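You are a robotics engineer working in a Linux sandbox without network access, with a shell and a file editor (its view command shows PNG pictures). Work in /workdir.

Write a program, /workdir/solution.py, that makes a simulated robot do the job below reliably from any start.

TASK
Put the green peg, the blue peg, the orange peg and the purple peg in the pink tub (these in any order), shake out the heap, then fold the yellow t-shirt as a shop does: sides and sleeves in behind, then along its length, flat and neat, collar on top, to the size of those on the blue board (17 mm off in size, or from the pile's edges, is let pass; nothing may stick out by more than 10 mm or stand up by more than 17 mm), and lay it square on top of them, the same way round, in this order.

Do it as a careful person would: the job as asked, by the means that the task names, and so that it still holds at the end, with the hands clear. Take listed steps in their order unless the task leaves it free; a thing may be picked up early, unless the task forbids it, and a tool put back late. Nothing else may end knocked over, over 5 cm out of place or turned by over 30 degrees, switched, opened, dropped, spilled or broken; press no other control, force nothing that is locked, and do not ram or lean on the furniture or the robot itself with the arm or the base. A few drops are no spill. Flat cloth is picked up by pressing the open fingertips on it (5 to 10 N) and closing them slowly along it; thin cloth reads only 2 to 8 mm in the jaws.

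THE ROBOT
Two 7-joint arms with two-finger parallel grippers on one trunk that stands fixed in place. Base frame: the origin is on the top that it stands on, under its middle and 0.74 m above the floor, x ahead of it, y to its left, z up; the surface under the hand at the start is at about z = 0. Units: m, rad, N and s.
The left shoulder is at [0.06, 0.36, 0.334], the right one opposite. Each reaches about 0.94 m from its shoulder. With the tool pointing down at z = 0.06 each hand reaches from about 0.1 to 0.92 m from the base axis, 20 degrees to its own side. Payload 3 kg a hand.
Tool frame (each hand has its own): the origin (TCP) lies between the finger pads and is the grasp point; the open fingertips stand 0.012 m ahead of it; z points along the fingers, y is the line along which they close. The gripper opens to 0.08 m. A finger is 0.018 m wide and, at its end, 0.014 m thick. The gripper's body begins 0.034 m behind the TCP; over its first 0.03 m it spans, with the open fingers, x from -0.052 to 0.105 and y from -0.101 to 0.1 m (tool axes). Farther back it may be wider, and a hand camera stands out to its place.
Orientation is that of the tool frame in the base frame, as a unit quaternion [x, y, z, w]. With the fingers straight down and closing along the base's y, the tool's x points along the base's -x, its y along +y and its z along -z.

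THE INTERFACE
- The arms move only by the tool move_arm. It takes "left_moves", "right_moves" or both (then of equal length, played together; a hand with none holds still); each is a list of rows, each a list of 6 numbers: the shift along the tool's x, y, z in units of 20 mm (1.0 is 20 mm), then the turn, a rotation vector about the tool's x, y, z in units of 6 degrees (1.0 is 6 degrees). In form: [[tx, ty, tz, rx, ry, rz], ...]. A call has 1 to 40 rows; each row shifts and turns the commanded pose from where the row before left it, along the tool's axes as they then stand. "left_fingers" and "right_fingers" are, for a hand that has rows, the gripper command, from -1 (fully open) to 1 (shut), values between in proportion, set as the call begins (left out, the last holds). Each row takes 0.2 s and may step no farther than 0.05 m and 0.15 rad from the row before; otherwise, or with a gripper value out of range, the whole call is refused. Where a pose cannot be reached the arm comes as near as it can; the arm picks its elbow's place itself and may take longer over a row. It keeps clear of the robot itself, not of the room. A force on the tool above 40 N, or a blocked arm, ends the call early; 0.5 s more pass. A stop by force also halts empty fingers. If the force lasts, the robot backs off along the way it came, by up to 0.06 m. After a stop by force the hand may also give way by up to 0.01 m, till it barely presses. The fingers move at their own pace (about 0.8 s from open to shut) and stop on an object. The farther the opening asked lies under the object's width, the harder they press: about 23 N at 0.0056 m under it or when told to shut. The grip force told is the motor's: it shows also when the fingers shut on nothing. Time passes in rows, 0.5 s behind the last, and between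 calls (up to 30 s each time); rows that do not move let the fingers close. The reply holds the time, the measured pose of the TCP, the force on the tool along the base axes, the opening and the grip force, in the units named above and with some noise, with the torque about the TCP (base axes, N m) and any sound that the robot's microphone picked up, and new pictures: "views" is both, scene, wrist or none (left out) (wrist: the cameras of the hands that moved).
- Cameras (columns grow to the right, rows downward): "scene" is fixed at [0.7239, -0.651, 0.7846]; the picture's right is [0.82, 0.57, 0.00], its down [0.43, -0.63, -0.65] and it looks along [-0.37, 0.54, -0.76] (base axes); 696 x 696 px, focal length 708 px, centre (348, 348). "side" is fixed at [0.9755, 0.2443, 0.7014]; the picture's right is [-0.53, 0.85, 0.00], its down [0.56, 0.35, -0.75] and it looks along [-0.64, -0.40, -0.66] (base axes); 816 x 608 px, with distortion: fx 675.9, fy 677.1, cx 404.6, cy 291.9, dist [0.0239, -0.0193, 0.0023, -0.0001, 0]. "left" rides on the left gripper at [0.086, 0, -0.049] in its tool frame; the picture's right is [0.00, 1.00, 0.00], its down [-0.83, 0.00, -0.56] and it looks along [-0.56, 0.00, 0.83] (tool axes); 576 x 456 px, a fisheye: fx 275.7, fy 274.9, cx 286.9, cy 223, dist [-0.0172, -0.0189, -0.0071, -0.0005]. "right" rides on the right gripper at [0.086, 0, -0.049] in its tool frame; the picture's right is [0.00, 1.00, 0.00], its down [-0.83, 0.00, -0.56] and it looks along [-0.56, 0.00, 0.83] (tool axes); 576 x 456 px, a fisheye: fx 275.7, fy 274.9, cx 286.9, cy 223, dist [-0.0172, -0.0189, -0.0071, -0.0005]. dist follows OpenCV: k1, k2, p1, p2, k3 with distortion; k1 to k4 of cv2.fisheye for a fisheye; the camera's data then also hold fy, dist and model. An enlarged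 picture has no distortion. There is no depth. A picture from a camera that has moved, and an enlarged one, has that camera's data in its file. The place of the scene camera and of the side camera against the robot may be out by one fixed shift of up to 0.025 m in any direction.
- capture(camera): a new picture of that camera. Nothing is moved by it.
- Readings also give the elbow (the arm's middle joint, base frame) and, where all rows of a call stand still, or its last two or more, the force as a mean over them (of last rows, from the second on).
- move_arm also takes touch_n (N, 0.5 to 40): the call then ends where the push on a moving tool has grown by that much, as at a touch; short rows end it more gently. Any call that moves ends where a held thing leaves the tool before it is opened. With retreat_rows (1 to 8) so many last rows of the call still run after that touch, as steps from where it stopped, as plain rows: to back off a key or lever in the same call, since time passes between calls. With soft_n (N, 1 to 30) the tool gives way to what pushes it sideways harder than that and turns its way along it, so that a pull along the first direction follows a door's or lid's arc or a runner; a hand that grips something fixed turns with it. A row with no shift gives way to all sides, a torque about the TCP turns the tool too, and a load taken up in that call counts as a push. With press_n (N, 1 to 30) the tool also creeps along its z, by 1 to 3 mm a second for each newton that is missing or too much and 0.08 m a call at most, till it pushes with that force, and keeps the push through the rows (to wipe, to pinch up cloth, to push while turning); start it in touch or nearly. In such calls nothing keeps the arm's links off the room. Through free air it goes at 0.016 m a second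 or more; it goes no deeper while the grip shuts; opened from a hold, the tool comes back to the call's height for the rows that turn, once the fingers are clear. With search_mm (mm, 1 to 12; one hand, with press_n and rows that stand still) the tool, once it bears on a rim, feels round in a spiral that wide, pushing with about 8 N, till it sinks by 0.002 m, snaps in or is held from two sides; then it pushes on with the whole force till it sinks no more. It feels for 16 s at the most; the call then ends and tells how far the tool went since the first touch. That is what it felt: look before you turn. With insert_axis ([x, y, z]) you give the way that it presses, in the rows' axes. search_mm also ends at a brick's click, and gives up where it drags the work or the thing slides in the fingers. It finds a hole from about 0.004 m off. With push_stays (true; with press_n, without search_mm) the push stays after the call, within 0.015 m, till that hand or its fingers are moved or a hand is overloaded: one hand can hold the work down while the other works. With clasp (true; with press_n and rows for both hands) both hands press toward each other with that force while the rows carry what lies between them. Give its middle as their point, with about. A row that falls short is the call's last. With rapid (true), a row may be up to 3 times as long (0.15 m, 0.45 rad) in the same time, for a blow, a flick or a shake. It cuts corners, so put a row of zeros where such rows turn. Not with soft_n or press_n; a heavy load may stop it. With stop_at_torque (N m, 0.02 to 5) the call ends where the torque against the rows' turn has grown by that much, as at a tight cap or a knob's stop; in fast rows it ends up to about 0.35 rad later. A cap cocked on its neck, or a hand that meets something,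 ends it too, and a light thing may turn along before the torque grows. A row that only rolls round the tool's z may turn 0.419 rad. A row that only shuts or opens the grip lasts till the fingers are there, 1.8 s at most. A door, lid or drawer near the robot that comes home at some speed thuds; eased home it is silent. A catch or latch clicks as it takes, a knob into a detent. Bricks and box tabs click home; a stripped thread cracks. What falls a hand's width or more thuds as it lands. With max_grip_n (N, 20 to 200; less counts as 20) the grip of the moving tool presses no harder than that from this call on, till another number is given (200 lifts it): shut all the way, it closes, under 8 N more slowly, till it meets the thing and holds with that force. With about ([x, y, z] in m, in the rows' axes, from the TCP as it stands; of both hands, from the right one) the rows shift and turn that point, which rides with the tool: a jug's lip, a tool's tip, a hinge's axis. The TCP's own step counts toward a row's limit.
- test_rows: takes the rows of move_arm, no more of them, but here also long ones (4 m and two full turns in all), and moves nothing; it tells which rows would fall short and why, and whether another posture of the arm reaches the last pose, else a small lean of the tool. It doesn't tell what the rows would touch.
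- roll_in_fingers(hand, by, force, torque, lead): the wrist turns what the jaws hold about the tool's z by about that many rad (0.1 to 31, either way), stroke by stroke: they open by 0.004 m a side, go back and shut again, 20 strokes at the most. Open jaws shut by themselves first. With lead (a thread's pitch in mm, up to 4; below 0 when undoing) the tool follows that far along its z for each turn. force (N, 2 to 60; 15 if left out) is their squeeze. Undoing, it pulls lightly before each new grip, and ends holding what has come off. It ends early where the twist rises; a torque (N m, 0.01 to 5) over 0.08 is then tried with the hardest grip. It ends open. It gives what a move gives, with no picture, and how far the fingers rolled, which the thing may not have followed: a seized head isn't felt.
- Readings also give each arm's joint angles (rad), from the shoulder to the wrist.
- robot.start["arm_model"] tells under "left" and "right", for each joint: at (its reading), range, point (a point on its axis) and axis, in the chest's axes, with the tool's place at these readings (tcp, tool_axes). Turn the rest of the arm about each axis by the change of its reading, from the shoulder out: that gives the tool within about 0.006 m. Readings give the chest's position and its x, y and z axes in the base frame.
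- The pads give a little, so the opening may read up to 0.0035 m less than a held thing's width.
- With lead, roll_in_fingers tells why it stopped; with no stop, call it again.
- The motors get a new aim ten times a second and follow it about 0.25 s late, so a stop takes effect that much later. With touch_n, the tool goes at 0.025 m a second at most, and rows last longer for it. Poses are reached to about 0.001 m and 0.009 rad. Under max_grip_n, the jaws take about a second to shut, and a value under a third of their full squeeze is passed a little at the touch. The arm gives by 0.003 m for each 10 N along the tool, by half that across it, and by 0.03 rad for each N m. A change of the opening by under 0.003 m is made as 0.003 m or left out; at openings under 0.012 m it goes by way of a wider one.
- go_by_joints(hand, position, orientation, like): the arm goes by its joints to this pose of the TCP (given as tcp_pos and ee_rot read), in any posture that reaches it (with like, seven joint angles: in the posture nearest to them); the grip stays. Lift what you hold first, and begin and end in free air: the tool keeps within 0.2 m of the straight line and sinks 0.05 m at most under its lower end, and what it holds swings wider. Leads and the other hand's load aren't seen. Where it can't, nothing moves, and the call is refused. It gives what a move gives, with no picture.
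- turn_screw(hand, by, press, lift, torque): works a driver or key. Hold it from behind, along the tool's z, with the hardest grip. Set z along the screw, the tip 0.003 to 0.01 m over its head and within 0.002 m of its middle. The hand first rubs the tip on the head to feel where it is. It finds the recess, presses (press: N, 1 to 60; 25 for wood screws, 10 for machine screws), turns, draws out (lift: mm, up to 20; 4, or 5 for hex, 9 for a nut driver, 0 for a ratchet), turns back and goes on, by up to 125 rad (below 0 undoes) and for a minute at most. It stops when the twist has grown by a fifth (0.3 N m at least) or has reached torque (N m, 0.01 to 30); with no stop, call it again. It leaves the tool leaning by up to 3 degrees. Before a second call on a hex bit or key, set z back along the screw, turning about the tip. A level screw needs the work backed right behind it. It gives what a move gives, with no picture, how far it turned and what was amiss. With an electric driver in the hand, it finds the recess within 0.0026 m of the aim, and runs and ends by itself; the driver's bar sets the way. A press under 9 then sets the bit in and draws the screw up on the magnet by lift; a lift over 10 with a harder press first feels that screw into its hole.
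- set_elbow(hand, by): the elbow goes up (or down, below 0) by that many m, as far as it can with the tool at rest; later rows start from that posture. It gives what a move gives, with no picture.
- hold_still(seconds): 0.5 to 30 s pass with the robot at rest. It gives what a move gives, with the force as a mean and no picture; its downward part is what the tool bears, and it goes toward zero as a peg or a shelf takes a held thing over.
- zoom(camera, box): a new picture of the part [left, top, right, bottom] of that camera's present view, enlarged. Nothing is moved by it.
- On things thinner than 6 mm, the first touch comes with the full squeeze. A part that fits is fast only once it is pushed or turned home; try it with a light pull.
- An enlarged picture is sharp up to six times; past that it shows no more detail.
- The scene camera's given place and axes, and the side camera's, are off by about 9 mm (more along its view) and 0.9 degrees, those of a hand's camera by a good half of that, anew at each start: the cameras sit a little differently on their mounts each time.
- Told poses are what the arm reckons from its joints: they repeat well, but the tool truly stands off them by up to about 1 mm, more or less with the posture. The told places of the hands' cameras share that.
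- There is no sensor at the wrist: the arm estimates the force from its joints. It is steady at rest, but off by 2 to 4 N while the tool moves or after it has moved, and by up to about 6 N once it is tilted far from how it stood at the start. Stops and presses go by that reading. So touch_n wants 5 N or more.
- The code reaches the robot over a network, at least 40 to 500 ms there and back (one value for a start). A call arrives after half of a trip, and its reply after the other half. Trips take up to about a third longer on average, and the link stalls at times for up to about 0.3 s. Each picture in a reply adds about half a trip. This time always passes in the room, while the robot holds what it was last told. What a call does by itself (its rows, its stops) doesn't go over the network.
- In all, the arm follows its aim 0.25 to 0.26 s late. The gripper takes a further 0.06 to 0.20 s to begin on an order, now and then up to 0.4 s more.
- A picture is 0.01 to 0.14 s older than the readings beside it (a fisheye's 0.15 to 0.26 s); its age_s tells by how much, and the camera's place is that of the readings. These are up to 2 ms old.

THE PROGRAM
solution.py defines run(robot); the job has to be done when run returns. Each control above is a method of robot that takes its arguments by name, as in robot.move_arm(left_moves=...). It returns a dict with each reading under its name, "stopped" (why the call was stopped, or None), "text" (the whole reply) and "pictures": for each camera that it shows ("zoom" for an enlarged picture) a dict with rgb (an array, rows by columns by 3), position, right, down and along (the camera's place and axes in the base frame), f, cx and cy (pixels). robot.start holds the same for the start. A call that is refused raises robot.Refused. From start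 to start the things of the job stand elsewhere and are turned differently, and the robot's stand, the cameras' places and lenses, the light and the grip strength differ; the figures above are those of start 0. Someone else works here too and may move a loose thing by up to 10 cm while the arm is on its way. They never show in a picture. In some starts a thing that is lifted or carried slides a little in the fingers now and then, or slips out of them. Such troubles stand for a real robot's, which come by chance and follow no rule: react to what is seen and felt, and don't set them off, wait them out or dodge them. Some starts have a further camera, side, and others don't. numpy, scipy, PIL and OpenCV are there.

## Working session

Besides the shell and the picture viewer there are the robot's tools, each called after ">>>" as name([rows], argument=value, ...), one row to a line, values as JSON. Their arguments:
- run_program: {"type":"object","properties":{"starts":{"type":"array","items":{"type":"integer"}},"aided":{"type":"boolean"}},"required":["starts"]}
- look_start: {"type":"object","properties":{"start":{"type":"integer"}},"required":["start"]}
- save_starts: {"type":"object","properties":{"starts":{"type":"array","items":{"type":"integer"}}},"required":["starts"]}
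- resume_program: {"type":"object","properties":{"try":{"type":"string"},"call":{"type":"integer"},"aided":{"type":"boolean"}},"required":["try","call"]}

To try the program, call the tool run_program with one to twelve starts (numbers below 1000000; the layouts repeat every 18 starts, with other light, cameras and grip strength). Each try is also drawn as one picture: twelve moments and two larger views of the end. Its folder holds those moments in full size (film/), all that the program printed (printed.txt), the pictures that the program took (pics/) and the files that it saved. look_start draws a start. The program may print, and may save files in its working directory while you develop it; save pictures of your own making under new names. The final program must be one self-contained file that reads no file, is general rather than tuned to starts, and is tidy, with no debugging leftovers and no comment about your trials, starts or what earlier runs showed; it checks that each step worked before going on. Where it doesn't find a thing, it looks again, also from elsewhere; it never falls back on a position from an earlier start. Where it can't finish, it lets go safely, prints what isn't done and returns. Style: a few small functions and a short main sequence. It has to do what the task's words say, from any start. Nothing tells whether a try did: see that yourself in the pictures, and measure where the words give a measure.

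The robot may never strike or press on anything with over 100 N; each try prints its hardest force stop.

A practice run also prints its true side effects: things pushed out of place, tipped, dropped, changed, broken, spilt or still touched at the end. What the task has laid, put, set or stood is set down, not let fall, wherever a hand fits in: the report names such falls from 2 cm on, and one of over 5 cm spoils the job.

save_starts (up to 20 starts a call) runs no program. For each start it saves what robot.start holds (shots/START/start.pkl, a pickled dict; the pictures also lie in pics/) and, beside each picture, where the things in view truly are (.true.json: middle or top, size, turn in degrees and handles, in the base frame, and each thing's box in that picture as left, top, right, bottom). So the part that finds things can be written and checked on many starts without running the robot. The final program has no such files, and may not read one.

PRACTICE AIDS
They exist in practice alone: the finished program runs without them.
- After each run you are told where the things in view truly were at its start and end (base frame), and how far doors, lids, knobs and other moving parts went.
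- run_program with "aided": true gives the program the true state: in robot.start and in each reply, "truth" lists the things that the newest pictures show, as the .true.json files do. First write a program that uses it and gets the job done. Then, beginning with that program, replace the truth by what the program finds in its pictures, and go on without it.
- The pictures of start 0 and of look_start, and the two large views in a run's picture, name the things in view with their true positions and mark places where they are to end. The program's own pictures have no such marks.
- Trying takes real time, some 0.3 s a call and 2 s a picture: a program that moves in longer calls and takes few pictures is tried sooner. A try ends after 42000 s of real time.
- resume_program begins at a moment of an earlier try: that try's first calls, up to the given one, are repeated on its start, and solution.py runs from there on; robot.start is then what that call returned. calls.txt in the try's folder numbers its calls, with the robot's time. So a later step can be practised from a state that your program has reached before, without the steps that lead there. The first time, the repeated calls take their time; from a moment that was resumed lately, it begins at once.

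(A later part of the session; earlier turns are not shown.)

```bash
cd /workdir && cat src/p6_cloth.py
```

```text
# ---------------------------------------------------------------- seeing the shirt

K = dict(e1=0.012, e2=-0.002, w_hem=0.176, w_sh=0.178, gap=0.055, len_gap=0.05, length=0.23, nose=0.015, lay_z=0.033, inset=0.0)


class Outline:
    """The shirt as it lies, measured along an axis from collar to hem and across it to the left."""

    def __init__(self, view, middle, yaw, z=0.005):
        grid = grid_about(middle, 0.34, yaw)
        yellow = view.shows(grid, z, "yellow")
        found = blobs(opened(yellow == 1, 1), 1500)
        if not found:
            raise Trouble("the shirt isn't in sight")
        cloth = ndimage.binary_fill_holes(closed(found[0], 3))
        rim = cv2.dilate(np.pad(cloth, 2).astype("u1"), disc(2)) > 0
        self.whole = not np.isnan(np.pad(yellow, 2, constant_values=np.nan)[rim]).any()
        self.front_up = (opened(view.shows(grid, z, "blue", "board") == 1, 1) & cloth).sum() * CELL ** 2 > 0.001
        self.points = grid[cloth]
        self.middle = self.points.mean(0)
        self.turn_to(yaw)

    def turn_to(self, yaw):
        self.yaw, self.axes = yaw, heading(np.array([yaw, yaw + 90]))
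        self.along, self.across = self.axes @ self.points.T

    def place(self, along, across):
        return np.array([along, across]) @ self.axes

    def ends(self, across, width=0.012):
        """Where the cloth begins and ends along the axis, on a line beside it."""
        band = self.along[abs(self.across - across) < width / 2]
        if len(band) == 0:
            raise Trouble("the shirt isn't as it was laid")
        return np.array([band.min(), band.max()])

    def sides(self, first, last):
        """The right and left edges at each centimetre between two distances from the hem."""
        hem = np.percentile(self.along, 99.5)
        bands = [self.across[abs(hem - self.along - station) < 0.003] for station in np.arange(first, last, 0.01)]
        if min(map(len, bands)) == 0:
            raise Trouble("the shirt isn't as it was laid")
        return np.array([[band.min(), band.max()] for band in bands])

    def square_up(self, first, last, weights=(0.5, 0.5)):
        """Turn the axis along the side edges between two distances from the hem; gives the edges."""
        for _ in range(2):
            edge = self.sides(first, last) @ weights
            self.turn_to(self.yaw - np.degrees(np.arctan(np.polyfit(np.arange(len(edge)) * 0.01, edge, 1)[0])))
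        return np.median(self.sides(first, last), 0)

    def hem(self, yaw):
        """The right and left corners of a square end that faces about toward yaw, or None."""
        for _ in range(3):
            right, left = (self.points[np.argmax(self.points @ heading(yaw + turn))] for turn in (-45, 45))
            span, yaw = norm(left - right), bearing(left - right) - 90
        along, across = heading(np.array([yaw, yaw + 90])) @ (self.points - (left + right) / 2).T
        end = (along > -0.07) & (along < -0.01)
        filled = (end & (abs(across) < span / 2 - 0.01)).sum() * CELL ** 2 / (0.06 * (span - 0.02))
        square = filled > 0.9 and along.max() < 0.025 and abs(across[end]).max() < span / 2 + 0.03
        return (right, left) if square and 0.14 < span < 0.345 else None

    def tip(self, yaw, radius=0.035):
        """The middle of the cloth round its farthest point in a direction."""
        farthest = self.points[np.argmax(self.points @ heading(yaw))]
        return self.points[norm(self.points - farthest) < radius].mean(0)

    def long_axis(self):
        """The bearing of the shirt's long axis, toward the left arm."""
        yaw = bearing(np.linalg.eigh(np.cov(self.points.T))[1][:, 1])
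        return near(yaw, bearing(SHOULDER["left"][:2] - self.middle) + 10)


def see_shirt(work, middle, yaw):
    """The shirt's outline from right over it; looks all over the table if it isn't near the middle given."""
    for _ in range(4):
        try:
            shirt = Outline(work.look(middle), middle, yaw)
            if shirt.whole and norm(shirt.middle - middle) < 0.12:
                return shirt
            middle = shirt.middle
        except Trouble:
            middle = shirt_place(work.survey(SURVEY[2::-1]))
    raise Trouble("the shirt isn't in full view")


def shirt_place(views):
    found = blobs(covered(views, TABLE, 0.02, "yellow"), 1000)
    if not found:
        raise Trouble("the shirt isn't in sight")
    return TABLE[found[0]].mean(0)


# ---------------------------------------------------------------- handling cloth

PINCH_Z = 0.0125
SIDES = {"left": 1, "right": -1}
PINCH = {1: 20}


def check_hold(arms, hands):
    if not all(arms.holds(hand) and arms.opening(hand) < 0.03 for hand in hands):
        raise Trouble("the cloth isn't in the fingers")


def pinching(point, yaw, pitch=0.0, roll=0.0):
    """Waypoints over a point of the cloth and on it."""
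    return [pose_at(point, z, yaw, pitch, roll) for z in (0.1, PINCH_Z)]


def pinch(work, plans, gap):
    """Pinch the cloth as the first fit plan begins; gives the rest of its ways."""
    arms, ways = work.arms, work.approach(plans, gap)
    for way in ways.values():
        way[1, 2] += 0.012 * (np.cos(np.radians(way[1, 4])) - 1) + 0.009 * abs(np.sin(np.radians(way[1, 4])))
    arms.follow({hand: [way[1] + [0, 0, rise, 0, 0, 0] for rise in (0.03, 0.012, 0.004, 0)] for hand, way in ways.items()})
    arms.shut(ways, max_grip_n=25)
    check_hold(arms, ways)
    return part(ways, 2)


def leaning(yaw, toward, lean):
    """Yaw, pitch and roll of a hand whose body leans toward a bearing."""
    return np.r_[yaw, lean * heading(yaw - toward)]


def laying(end, travel, drop, yaw, z, lean=25.0, stroke=0.045):
    """Waypoints that lay cloth which hangs by drop so that the fingers finish at end, stroke it, and rise."""
    way = [pose_at(end - heading(travel) * (h - z), h, yaw) for h in np.linspace(drop, 0.06, 3 if drop > 0.2 else 2)]
    beyond, tilt = end + stroke * heading(travel), leaning(yaw, travel, lean)
    return way + [pose_at(end, z, *tilt), pose_at(beyond, z, *tilt), pose_at(beyond, 0.12, yaw)]


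def lay_down(arms, ways, opening=0.016):
    """Follow the ways to the third last waypoint, open there, and stroke the held edge flat on the way out."""
    arms.follow(part(ways, 0, -2), step=0.04)
    arms.follow({hand: [way[-3]] * 2 + [*np.linspace(way[-3], way[-2], 5), way[-2] + [0, 0, 0.03, 0, 0, 0], way[-1]]
                 for hand, way in ways.items()}, opening=opening)


def shake(arms, yaw):
    """Flick what hangs between the hands to and fro."""
    offsets = [np.r_[out * heading(yaw), up, 0, 0, 0] for out, up in
               ((0.055, 0.045), (-0.045, 0), (0.055, 0.045), (-0.045, 0), (0.035, 0.04), (0, 0), (0, 0))]
    arms.play({hand: arms.pose(hand) + offsets for hand in HANDS}, rapid=True)
    check_hold(arms, HANDS)


# ---------------------------------------------------------------- shaking out

Site = namedtuple("Site", "hem yaw middle")
# A t-shirt's rough outline, from the middle of its hem, and where the hands will work on it.
SHIRT = np.array([[along, side * across] for side in (1, -1) for along, across in
                  [(0, 0), (0, 0.08), (0, 0.156), (-0.06, 0.156), (-0.12, 0.156), (-0.18, 0.156), (-0.27, 0.2),
                   (-0.33, 0.2), (-0.39, 0.125), (-0.44, 0.055), (-0.15, 0.06), (-0.3, 0.08)]])
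STANCES = [((-0.44, 0.14, 0.5), (-0.44, -0.14, 0.5)), ((0, 0.14, 0.02), (0, -0.14, 0.02)),
           ((0, 0.09, 0.02), (-0.395, 0.09, 0.02)), ((0, -0.09, 0.02), (-0.395, -0.09, 0.02))]


def choose_site(table):
    """The place with the most room for the flat shirt, in reach of both hands."""
    hems, best = TABLE[::3, ::3][table.room[::3, ::3] > 0.01], []
    for yaw in range(-10, 91, 5):
        axes = heading(np.array([yaw, yaw + 90]))
        score = table.read(table.room, hems[:, None] + SHIRT @ axes).min(1).clip(None, 0.06)
        top = np.argsort(-score)[:400]
        for stance in STANCES:
            poses = {hand: np.c_[hems[top] + place[:2] @ axes, np.tile([place[2], 0, 0, 0], (len(top), 1))]
                     for hand, place in zip(HANDS, np.array(stance))}
            for hand, pose in poses.items():
                pose[:, 3] = bearing(pose[:, :2] - SHOULDER[hand][:2]) + WRIST_MIDDLE[hand]
                score[top] = np.min([score[top], reach_margin(hand, pose) + 0.03, norm(pose[:, :2]) - 0.15], 0)
            score[top] = np.minimum(score[top], arms_apart(poses) + 0.03)
        best.append((score[top].max(), yaw, hems[top[score[top].argmax()]]))
    _, yaw, hem = max(best, key=lambda entry: entry[0])
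    return Site(hem, yaw, hem - 0.22 * heading(yaw))


def pull_out(work, heap, site):
    """Draw the heap's end toward the left hand; gives where the heap's middle then lies."""
    yaw = heap.long_axis()
    tip, tail = heap.tip(yaw), heap.tip(yaw + 180)
    ends = grid_about(tip, 0.3, cell=0.01).reshape(-1, 2)
    ends = ends[(abs(norm(ends - tip) - 0.24) < 0.02) & (norm(ends - tail) > min(0.35, norm(tip - tail) + 0.2))]
    score = [work.table.read(work.table.room, tip + (ends - tip) * share) - 0.05 for share in (0.5, 0.75, 1)]
    for hand in HANDS:
        out = norm(ends - SHOULDER[hand][:2])
        score += [0.76 - out, out - 0.27]
    end = ends[np.argmax(np.min(score, 0))]
    drawn = yaw + wrap(bearing(end - heap.middle) - yaw)
    way = [*pinching(tip, yaw), pose_at(tip, 0.06, yaw), pose_at((tip + end) / 2, 0.12, (yaw + drawn) / 2),
           *laying(end, drawn, 0.06, drawn, 0.024, 0, 0.03)[1:]]
    lay_down(work.arms, pinch(work, either_hand(work.table, way, PINCH), 0.05), 0.04)
    return (end + tail) / 2


def two_ends(shirt):
    """For each hand, the end of the shirt on its side."""
    return {hand: shirt.tip(shirt.long_axis() + 90 - 90 * side) for hand, side in SIDES.items()}


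def spread(work, drawn, site):
    """Lift the shirt by its two ends, stretch it, shake it, and lay it down toward the robot."""
    arms, ways, (along, across) = work.arms, {}, heading(np.array([site.yaw, site.yaw + 90]))
    start, yaw = site.yaw + 90 + wrap(drawn.long_axis() - site.yaw - 90), site.yaw + 90
    for (hand, side), tip in zip(SIDES.items(), two_ends(drawn).values()):
        held = site.hem - 0.08 * along + side * 0.165 * across
        ways[hand] = [*pinching(tip, start), pose_at(tip, 0.2, start),
                      pose_at(0.7 * tip + 0.3 * held, 0.42, 0.7 * start + 0.3 * yaw), pose_at(held, 0.42 - 0.015 * side, yaw),
                      *(pose_at(site.hem + out * along + side * wide * across, z, yaw) for out, wide, z in
                        ((0, 0.23, 0.33 - 0.015 * side), (-0.17, 0.21, 0.17), (-0.33, 0.17, 0.04), (-0.33, 0.17, 0.04), (-0.33, 0.17, 0.13)))]
    ways = pinch(work, fitted(work.table, ways, PINCH), 0.05)
    arms.follow(part(ways, 0, 3))
    check_hold(arms, HANDS)
    arms.follow({hand: [way[2] + np.r_[SIDES[hand] * 0.05 * across, 0, 0, 0, 0]] for hand, way in ways.items()})
    arms.follow({hand: [way[2] + np.r_[SIDES[hand] * 0.085 * across, 0, 0, 0, 0]] for hand, way in ways.items()}, step=0.01, touch_n=5)
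    span = (arms.pose("left") - arms.pose("right"))[:2] @ across - 0.015
    for hand, way in ways.items():
        out = SIDES[hand] * (way[2:, :2] - site.hem) @ across
        way[2:, :2] += np.outer(SIDES[hand] * (np.minimum(np.r_[span, out[1:]], span / 2) - out), across)
    arms.follow(part(ways, 2, 3))
    shake(arms, site.yaw)
    lay_down(arms, part(ways, 3), 0.05)
    return site.middle + 0.03 * along


def lay_flat(work, shirt, site):
    """Lift the shirt by its hem's corners, shake it, and lay it out with the collar toward the robot."""
    arms, ways, grips = work.arms, {}, {}
    right, left = shirt.hem(site.yaw)
    shirt.turn_to(site.yaw + wrap(bearing(left - right) - 90 - site.yaw))
    for (hand, side), corner in zip(SIDES.items(), (left, right)):
        across = corner @ shirt.axes[1] - side * 0.016
        grips[hand] = shirt.place(shirt.ends(across)[1] - 0.005, across)
    span, along = norm(grips["left"] - grips["right"]) - 0.003, heading(site.yaw)
    for hand, side in SIDES.items():
        end = site.hem + side * heading(site.yaw + 90) * span / 2 - 0.026 * along
        ways[hand] = [*pinching(grips[hand], shirt.yaw + 90), pose_at(grips[hand] - 0.12 * shirt.axes[0], 0.25, shirt.yaw + 90),
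                      pose_at(end - 0.3 * along, 0.5, site.yaw + 90), *laying(end, site.yaw, 0.47, site.yaw + 90, 0.023)]
    ways = pinch(work, fitted(work.table, ways, PINCH), 0.045)
    arms.follow(part(ways, 0, 2))
    shake(arms, site.yaw)
    lay_down(arms, part(ways, 2))
    return site.middle


# ---------------------------------------------------------------- folding

def side_plans(table, shirt, side, at_hem, at_shoulder, beyond):
    """Plans that lift the shirt on a line along it, so that its side hangs, and lay it back with the side underneath.

    The line is laid a little beyond where it lay, which draws the body taut."""
    grips = {"left": shirt.place(shirt.ends(at_hem)[1] - 0.014, at_hem),
             "right": shirt.place(shirt.ends(at_shoulder)[0] + 0.02, at_shoulder)}
    out = side * shirt.axes[1]
    return fitted(table, {hand: [*pinching(grip, shirt.yaw), pose_at(grip - 0.015 * out, 0.06, shirt.yaw),
                                 *laying(grip + beyond * out, shirt.yaw + 90 * side, 0.16, shirt.yaw, 0.026)]
                          for hand, grip in grips.items()}, PINCH)


def fold_first_side(work, shirt, site):
    """Fold the side that has more room, and draw the shirt that way if the other side needs it."""
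    middle, options = shirt.square_up(0.03, 0.2).mean(), []
    for shift, side in itertools.product((0, 0.015, 0.03), (1, -1)):
        first = side_plans(work.table, shirt, side, middle + side * 0.086, middle + side * 0.089, K["e1"] + shift)
        moved = copy.copy(shirt)
        moved.points = shirt.points + side * (shift + 0.015) * shirt.axes[1]
        moved.turn_to(shirt.yaw)
        line = middle + side * (shift + 0.015 - 0.088)
        options.append((max(first[0].lack, side_plans(work.table, moved, -side, line, line, K["e2"])[0].lack), first))
        if options[-1][0] < 0.002:
            break
    lay_down(work.arms, pinch(work, min(options, key=lambda option: round(option[0], 3))[1], K["gap"]))
    return shirt.middle


def fold_second_side(work, shirt, site):
    """Fold the side whose sleeve still shows, to the width of the pile."""
    body, chest = np.median(shirt.sides(0.03, 0.2), 0), shirt.sides(0.27, 0.35)
    side = 1 if chest[:, 1].max() - body[1] > body[0] - chest[:, 0].min() else -1
    done = (1 - side) // 2
    shirt.square_up(0.01, 0.39, np.eye(2)[done])
    at_hem, at_shoulder = (np.median(shirt.sides(first, first + 0.06)[:, done]) for first in (0.02, 0.33))
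    plans = side_plans(work.table, shirt, side, at_hem + side * K["w_hem"], at_shoulder + side * K["w_sh"], K["e2"])
    lay_down(work.arms, pinch(work, plans, K["gap"]))
    return shirt.middle


def stack_plans(table, strip, pile):
    """Plans that lift the strip on the line of its last fold and lay it on the pile, the hem's half underneath.

    The hands lean so as to pass each other and the arm's base; where that won't do, the left one grips farther in."""
    line = np.percentile(strip.along, 0.02) + K["length"]
    from_hem = np.percentile(strip.along, 99.5) - line
    edges = np.median(strip.sides(from_hem - 0.02, from_hem + 0.02), 0)
    middle = np.median(strip.sides(from_hem, from_hem + 0.17).mean(1))
    yaw, end = strip.yaw + wrap(pile.yaw - strip.yaw), K["length"] / 2 - 0.002 - K["nose"]
    tilts = {"left": leaning(yaw + 90, yaw - 20, 50), "right": leaning(yaw + 90, yaw - 110, 25)}
    stations = ((-0.22, 0.26), (-0.215, 0.22), (-0.16, 0.165), (-0.1, 0.11), (-0.045, 0.06), (0, K["lay_z"]), (0.04, K["lay_z"]), (0.04, 0.12))
    for inset in (0, 0.012, 0.024):
        ways = {}
        for hand, across in (("left", edges[1] - 0.015 - inset - K["inset"]), ("right", edges[0] + 0.015)):
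            grip, tilt = strip.place(line, across), leaning(strip.yaw + 90, strip.yaw + 90 * SIDES[hand], 18)
            track = pile.middle + (across - middle) * heading(yaw + 90)
            ways[hand] = [*pinching(grip, *tilt), pose_at(grip, 0.08, *tilt), pose_at(grip, 0.3, *tilt),
                          *(pose_at(track + (end + along) * heading(yaw), pile.top + z, *tilts[hand]) for along, z in stations)]
        ways["right"][-1][:2] -= 0.05 * heading(yaw + 90)
        yield from fitted(table, ways, PINCH)


def stack(work, strip, site):
    """Fold the strip along its length, laying it on the pile as it doubles."""
    strip.square_up(0.03, 0.38)
    pile = work.pile = Pile([work.look(work.pile.middle, 0.2, 0.42)], work.pile)
    ways = pinch(work, stack_plans(work.table, strip, pile), K["len_gap"])
    work.arms.follow(part(ways, 0, 3), step=0.04)
    check_hold(work.arms, HANDS)
    lay_down(work.arms, part(ways, 3), 0.02)
    return pile.middle


def next_step(shirt, site):
    """What the shirt needs next, going by how it lies."""
    hem = shirt.hem(site.yaw)
    if hem and shirt.front_up and 0.415 < np.ptp(shirt.along) < 0.48 and abs(wrap(bearing(hem[1] - hem[0]) - 90 - site.yaw)) < 25:
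        width = np.ptp(shirt.square_up(0.03, 0.2))
        for least, most, step in ((0.29, 0.34, fold_first_side), (0.215, 0.28, fold_second_side), (0.15, 0.215, stack)):
            if least < width <= most:
                return step
    if hem and norm(hem[1] - hem[0]) > 0.265:
        return lay_flat
    ends = two_ends(shirt)
    in_reach = all(norm(end - SHOULDER[hand][:2]) < 0.82 for hand, end in ends.items())
    return spread if in_reach and norm(ends["left"] - ends["right"]) > 0.27 else pull_out


def fold_shirt(work, views):
    """Look at the shirt and do what it needs next, till it is on the pile."""
    work.pile = Pile(views)
    work.arms.table = Table(views, work.pile)
    site, middle = choose_site(work.table), shirt_place(views)
    for _ in range(K.get("rounds", 8)):
        try:
            shirt = see_shirt(work, middle, site.yaw)
            step = next_step(shirt, site)
            middle = step(work, shirt, site)
            if step is stack:
                return work.look(middle, 0.2, 0.42)
        except Trouble as trouble:
            print(f"Looking again: {trouble}.")
            work.let_go()


def run(robot):
    work = Work(robot)
    views, left_out = put_pegs_away(work)
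    fold_shirt(work, views)
```

```bash
cd /workdir && cat src/p2_eyes.py src/p3_things.py
```

```text
# ---------------------------------------------------------------- seeing

CELL = 0.002
# Each colour as a range of directions (degrees) and of distances from the table's own colour, in log chroma.
COLOURS = {"table": (0, 360, 0, 0.17), "yellow": (80, 135, 0.2, 9), "green": (140, 195, 0.25, 9),
           "orange": (15, 78, 0.19, 9), "blue": (195, 255, 0.6, 9), "purple": (258, 310, 0.3, 9),
           "pink": (262, 325, 0.24, 0.8), "board": (200, 240, 0.56, 0.9), "white": (205, 250, 0.3, 0.55)}


class View:
    """One picture from a hand's camera."""

    def __init__(self, eyes, hand, picture, tool):
        self.eyes, self.hand, self.picture, self.tool = eyes, hand, picture, tool
        light = np.log(cv2.GaussianBlur(picture["rgb"].astype("f4"), (0, 0), 0.7) + 8)
        self.grey, chroma = light.mean(2), -np.diff(light, axis=2)
        if hand not in eyes.table_colour:
            wood = chroma[(chroma.min(2) > 0.12) & (np.ptp(chroma, axis=2) < 0.3)]
            eyes.table_colour[hand] = np.median(wood, 0)
        self.chroma, self.sampled = (chroma - eyes.table_colour[hand]).astype("f4"), None

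    def mount(self, error=None):
        """The camera's place and axes, put right by the error of its mount."""
        error = self.eyes.error[self.hand] if error is None else error
        axes = np.array([self.picture[name] for name in ("right", "down", "along")])
        return (self.picture["position"] + self.tool.apply(error[:3]),
                Rotation.from_rotvec(self.tool.apply(error[3:])).apply(axes))

    def pixels(self, points):
        """Where points show in the picture; far outside it where the fingers hide them."""
        position, axes = self.mount()
        x, y, z = np.moveaxis((points - position) @ axes.T, -1, 0)
        scale, picture = 1 / np.maximum(z, 1e-3), self.picture
        if "dist" in picture:
            angle = np.arctan2(np.hypot(x, y), z)
            scale = angle * np.polyval([*picture["dist"][::-1], 1], angle ** 2) / (np.hypot(x, y) + 1e-9)
        pixels = np.stack([picture["cx"] + picture["f"] * scale * x,
                           picture["cy"] + picture.get("fy", picture["f"]) * scale * y], -1)
        return np.where(((y < 0.27 * z) & (z > 0.55 * np.hypot(x, y)))[..., None], pixels, -99).astype("f4")

    def sample(self, layer, grid, z):
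        """A layer of the picture as it falls on a grid of places at one height; NaN where unseen."""
        pixels = self.pixels(np.dstack([grid, np.full(grid.shape[:2], z)]))
        return cv2.remap(layer, pixels, None, cv2.INTER_LINEAR, borderValue=(np.nan,) * 4)

    def shows(self, grid, z, *colours):
        """1 where one of the colours shows on the grid, 0 where none does, NaN where unseen."""
        key = grid.shape, *grid[0, :2].ravel(), z, *self.eyes.error[self.hand]
        if not self.sampled or self.sampled[0] != key:
            chroma = self.sample(self.chroma, grid, z)
            self.sampled = key, bearing(chroma) % 360, norm(chroma)
        _, hue, strength = self.sampled
        found = [(hue >= a) & (hue <= b) & (strength >= low) & (strength < high)
                 for a, b, low, high in map(COLOURS.get, colours)]
        return np.where(np.isnan(strength), np.nan, np.any(found, 0))


def grid_about(middle, half, yaw=0.0, cell=CELL):
    """Places on the table round a point; rows run along yaw, columns to its left."""
    along, across = (np.arange(-round(h / cell), round(h / cell) + 1) * cell for h in np.broadcast_to(half, 2))
    return np.asarray(middle) + along[:, None, None] * heading(yaw) + across[None, :, None] * heading(yaw + 90)


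TABLE = grid_about([0.5, 0], [0.62, 1.0], cell=0.003)


def disc(radius):
    return cv2.getStructuringElement(cv2.MORPH_ELLIPSE, (2 * radius + 1,) * 2)


def opened(mask, radius):
    return cv2.morphologyEx(mask.astype("u1"), cv2.MORPH_OPEN, disc(radius)) > 0


def closed(mask, radius):
    return cv2.morphologyEx(mask.astype("u1"), cv2.MORPH_CLOSE, disc(radius)) > 0


def blobs(mask, least=1):
    """The connected parts of a mask with at least so many cells, the largest first."""
    count, labels, stats, _ = cv2.connectedComponentsWithStats(mask.astype("u1"))
    return [labels == i for i in sorted(range(1, count), key=lambda i: -stats[i, 4]) if stats[i, 4] >= least]


def box_round(points):
    """The smallest rectangle round points: middle, (length, width), and the bearing of its length."""
    middle, size, yaw = cv2.minAreaRect(points.astype("f4"))
    return np.array(middle), np.array(sorted(size)[::-1]), yaw if size[0] >= size[1] else yaw + 90


class Eyes:
    """The two hand cameras."""

    def __init__(self):
        self.error = {hand: np.zeros(6) for hand in HANDS}
        self.table_colour = {}

    def view(self, state, hand, name=None):
        return View(self, hand, state["pictures"][name or hand], Rotation.from_quat(state[hand + "_ee_rot"]))

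    def calibrate(self, sightings):
        """Find the mounts' errors from (view, name, place) sightings of pegs that lie still."""
        rays = []
        for view, name, place in sightings:
            position, axes = view.mount()
            rays.append(axes @ (np.r_[place, PEG_Z] - position))
        names = np.array([name for _, name, _ in sightings])

        def misses(values):
            errors, places = dict(zip(HANDS, values.reshape(2, 6) * MOUNT_PLAY)), []
            for (view, _, _), ray in zip(sightings, rays):
                position, axes = view.mount(errors[view.hand])
                way = ray @ axes
                places.append(position[:2] + way[:2] * (PEG_Z - position[2]) / way[2])
            places, weights = np.array(places), 1 / (0.0005 + 0.003 * norm(np.array(rays)))
            for name in set(names):
                places[names == name] -= np.average(places[names == name], 0, weights[names == name] ** 2)
            return np.r_[(places * weights[:, None]).ravel(), values]

        self.error = dict(zip(HANDS, least_squares(misses, np.zeros(12), loss="soft_l1").x.reshape(2, 6) * MOUNT_PLAY))


PEG_Z = 0.013
MOUNT_PLAY = np.array([0.004] * 3 + [0.007] * 3)


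def pegs_in(view, colour, grid):
    """Middle and bearing of all that looks like a peg of that colour on the bare table."""
    seen, table, found = view.shows(grid, PEG_Z, colour), view.shows(grid, PEG_Z, "table") == 1, []
    glare = view.shows(grid, PEG_Z, "yellow" if colour == "orange" else colour)
    cell = norm(grid[1, 0] - grid[0, 0])
    for blob in blobs(closed(seen + glare > 0, 1), 0.0005 / cell ** 2):
        middle, (length, width), _ = box_round(grid[blob])
        rim = (cv2.dilate(blob.astype("u1"), disc(round(0.012 / cell))) > 0) & ~blob
        shaped = 0.052 < length < 0.095 and 0.011 < width < 0.048
        if shaped and seen[blob].mean() > 0.15 and table[rim].mean() > 0.35 and not np.isnan(seen[rim]).any():
            found.append((grid[blob].mean(0), bearing(np.linalg.eigh(np.cov(grid[blob].T))[1][:, 1])))
    return found


# ---------------------------------------------------------------- the things on the table

def covered(views, grid, z, *colours):
    """The cells where some view shows one of the colours."""
    return np.any([opened(view.shows(grid, z, *colours) == 1, 1) for view in views], 0)


def agreed(views, grid, heights, *colours):
    """The cells that are seen, and where no view shows anything but these colours at any of the heights."""
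    seen = np.array([view.shows(grid, z, *colours) for view in views for z in heights])
    return (seen == 1).any(0) & (seen != 0).all(0)


def inside(grid, middle, size, yaw):
    return (abs((grid - middle) @ heading(np.array([yaw, yaw + 90])).T) < np.asarray(size) / 2).all(-1)


def hull(mask):
    return cv2.fillConvexPoly(np.zeros(mask.shape, "u1"), cv2.convexHull(cv2.findNonZero(mask.astype("u1"))), 1) > 0


class Table:
    """Where cloth may lie, and how high things stand."""

    def __init__(self, views, pile=None):
        seen = np.array([view.shows(TABLE, 0, "table", "yellow") for view in views])
        top = inside(TABLE, *box_round(TABLE[blobs(opened((seen == 1).sum(0) > 0.4 * (seen >= 0).sum(0), 4))[0]]))
        bare = closed(covered(views, TABLE, 0, "table", "yellow") & top, 5)
        tall = opened(~bare & ~covered(views, TABLE, 0.045, "table", "yellow") & top, 6)
        self.room = (ndimage.distance_transform_edt(bare) - ndimage.distance_transform_edt(~bare)) * 0.003
        self.height = np.zeros(bare.shape)
        if pile:
            tall &= ~inside(TABLE, pile.middle, pile.size + 0.08, pile.yaw)
            self.add(inside(TABLE, pile.middle, pile.size + 0.04, pile.yaw), 0.008)
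            self.add(inside(TABLE, pile.middle, pile.size + 0.01, pile.yaw), pile.top)
        self.add(cv2.dilate(tall.astype("u1"), disc(2)) > 0, 0.062)

    def add(self, mask, top):
        """Enter a thing of some height, with a steep slope round it."""
        if mask.any():
            self.height = np.maximum(self.height, top - 0.009 * ndimage.distance_transform_edt(~mask))

    @staticmethod
    def read(layer, points):
        return ndimage.map_coordinates(layer, np.moveaxis(points[..., :2] - TABLE[0, 0], -1, 0) / 0.003, order=1, mode="nearest")

    def headroom(self, poses):
        """How far a gripper stays over what is under it."""
        points = on_tool(poses, UNDERSIDE)
        return (points[..., 2] - self.read(self.height, points)).min(1)


def find_tub(views, grid=TABLE):
    """The tub's middle and the bearing of a side."""
    for blob in blobs(opened(closed(covered(views, grid, 0.03, "pink"), 2), 4), 500)[:1]:
        near = grid_about(grid[blob].mean(0), 0.13)
        layers = [view.shows(near, z, "pink") for view in views for z in (0.012, 0.052)]
        outlines = [blobs(opened(closed(layer == 1, 2), 3), 1500)[:1]
                    for layer in layers if not np.isnan(layer[norm(near - near[65, 65]) < 0.08]).any()]
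        outlines = [hull(found[0]) for found in outlines if found]
        if outlines:
            body = np.mean(outlines, 0) > 0.8
            if body.any():
                middle, size, yaw = box_round(near[body])
                if 0.085 < size[1] and size[0] < 0.135:
                    return middle, yaw
    return None


class Pile:
    """The folded shirts: middle, size (length, width), top, and the bearing from collar to fold."""

    top = 0.052

    def __init__(self, views, before=None):
        boards = [box_round(TABLE[blob]) for blob in blobs(closed(covered(views, TABLE, 0.008, "board"), 5), 300)]
        boards = [board for board in boards if 0.22 < board[1][0] < 0.32 and 0.18 < board[1][1] < 0.27]
        if not boards and not before:
            raise Trouble("the blue board isn't in sight")
        middle, size, yaw = boards[0] if boards else (before.middle, before.size + 0.035, before.yaw)
        grid = grid_about(middle, size / 2 + 0.01, yaw)
        views = [view for view in views if not np.isnan(view.shows(grid, 0.04, "table")).any()]
        if not views:
            raise Trouble("the pile isn't in full view")
        view = min(views, key=lambda view: norm(view.mount()[0][:2] - middle))
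        shirts = blobs(opened(view.shows(grid, 0.04, "table", "board") == 0, 5))[0]
        spread = grid[shirts] @ heading(np.array([yaw, yaw + 90])).T
        low, high = np.percentile(spread, [0.3, 99.7], 0)
        self.middle, self.size = (low + high) / 2 @ heading(np.array([yaw, yaw + 90])), high - low
        face = view.sample(view.grey, grid_about(self.middle, self.size / 2 * [0.8, 0.6], yaw), 0.048)
        seams = np.nan_to_num(cv2.GaussianBlur(face, (0, 0), 1) - cv2.GaussianBlur(face, (0, 0), 4)) ** 2
        first, last = seams[:len(seams) // 3].mean(), seams[-len(seams) // 3:].mean()
        self.yaw = wrap(near(yaw, before.yaw) if before else yaw if first > last else yaw + 180)
```

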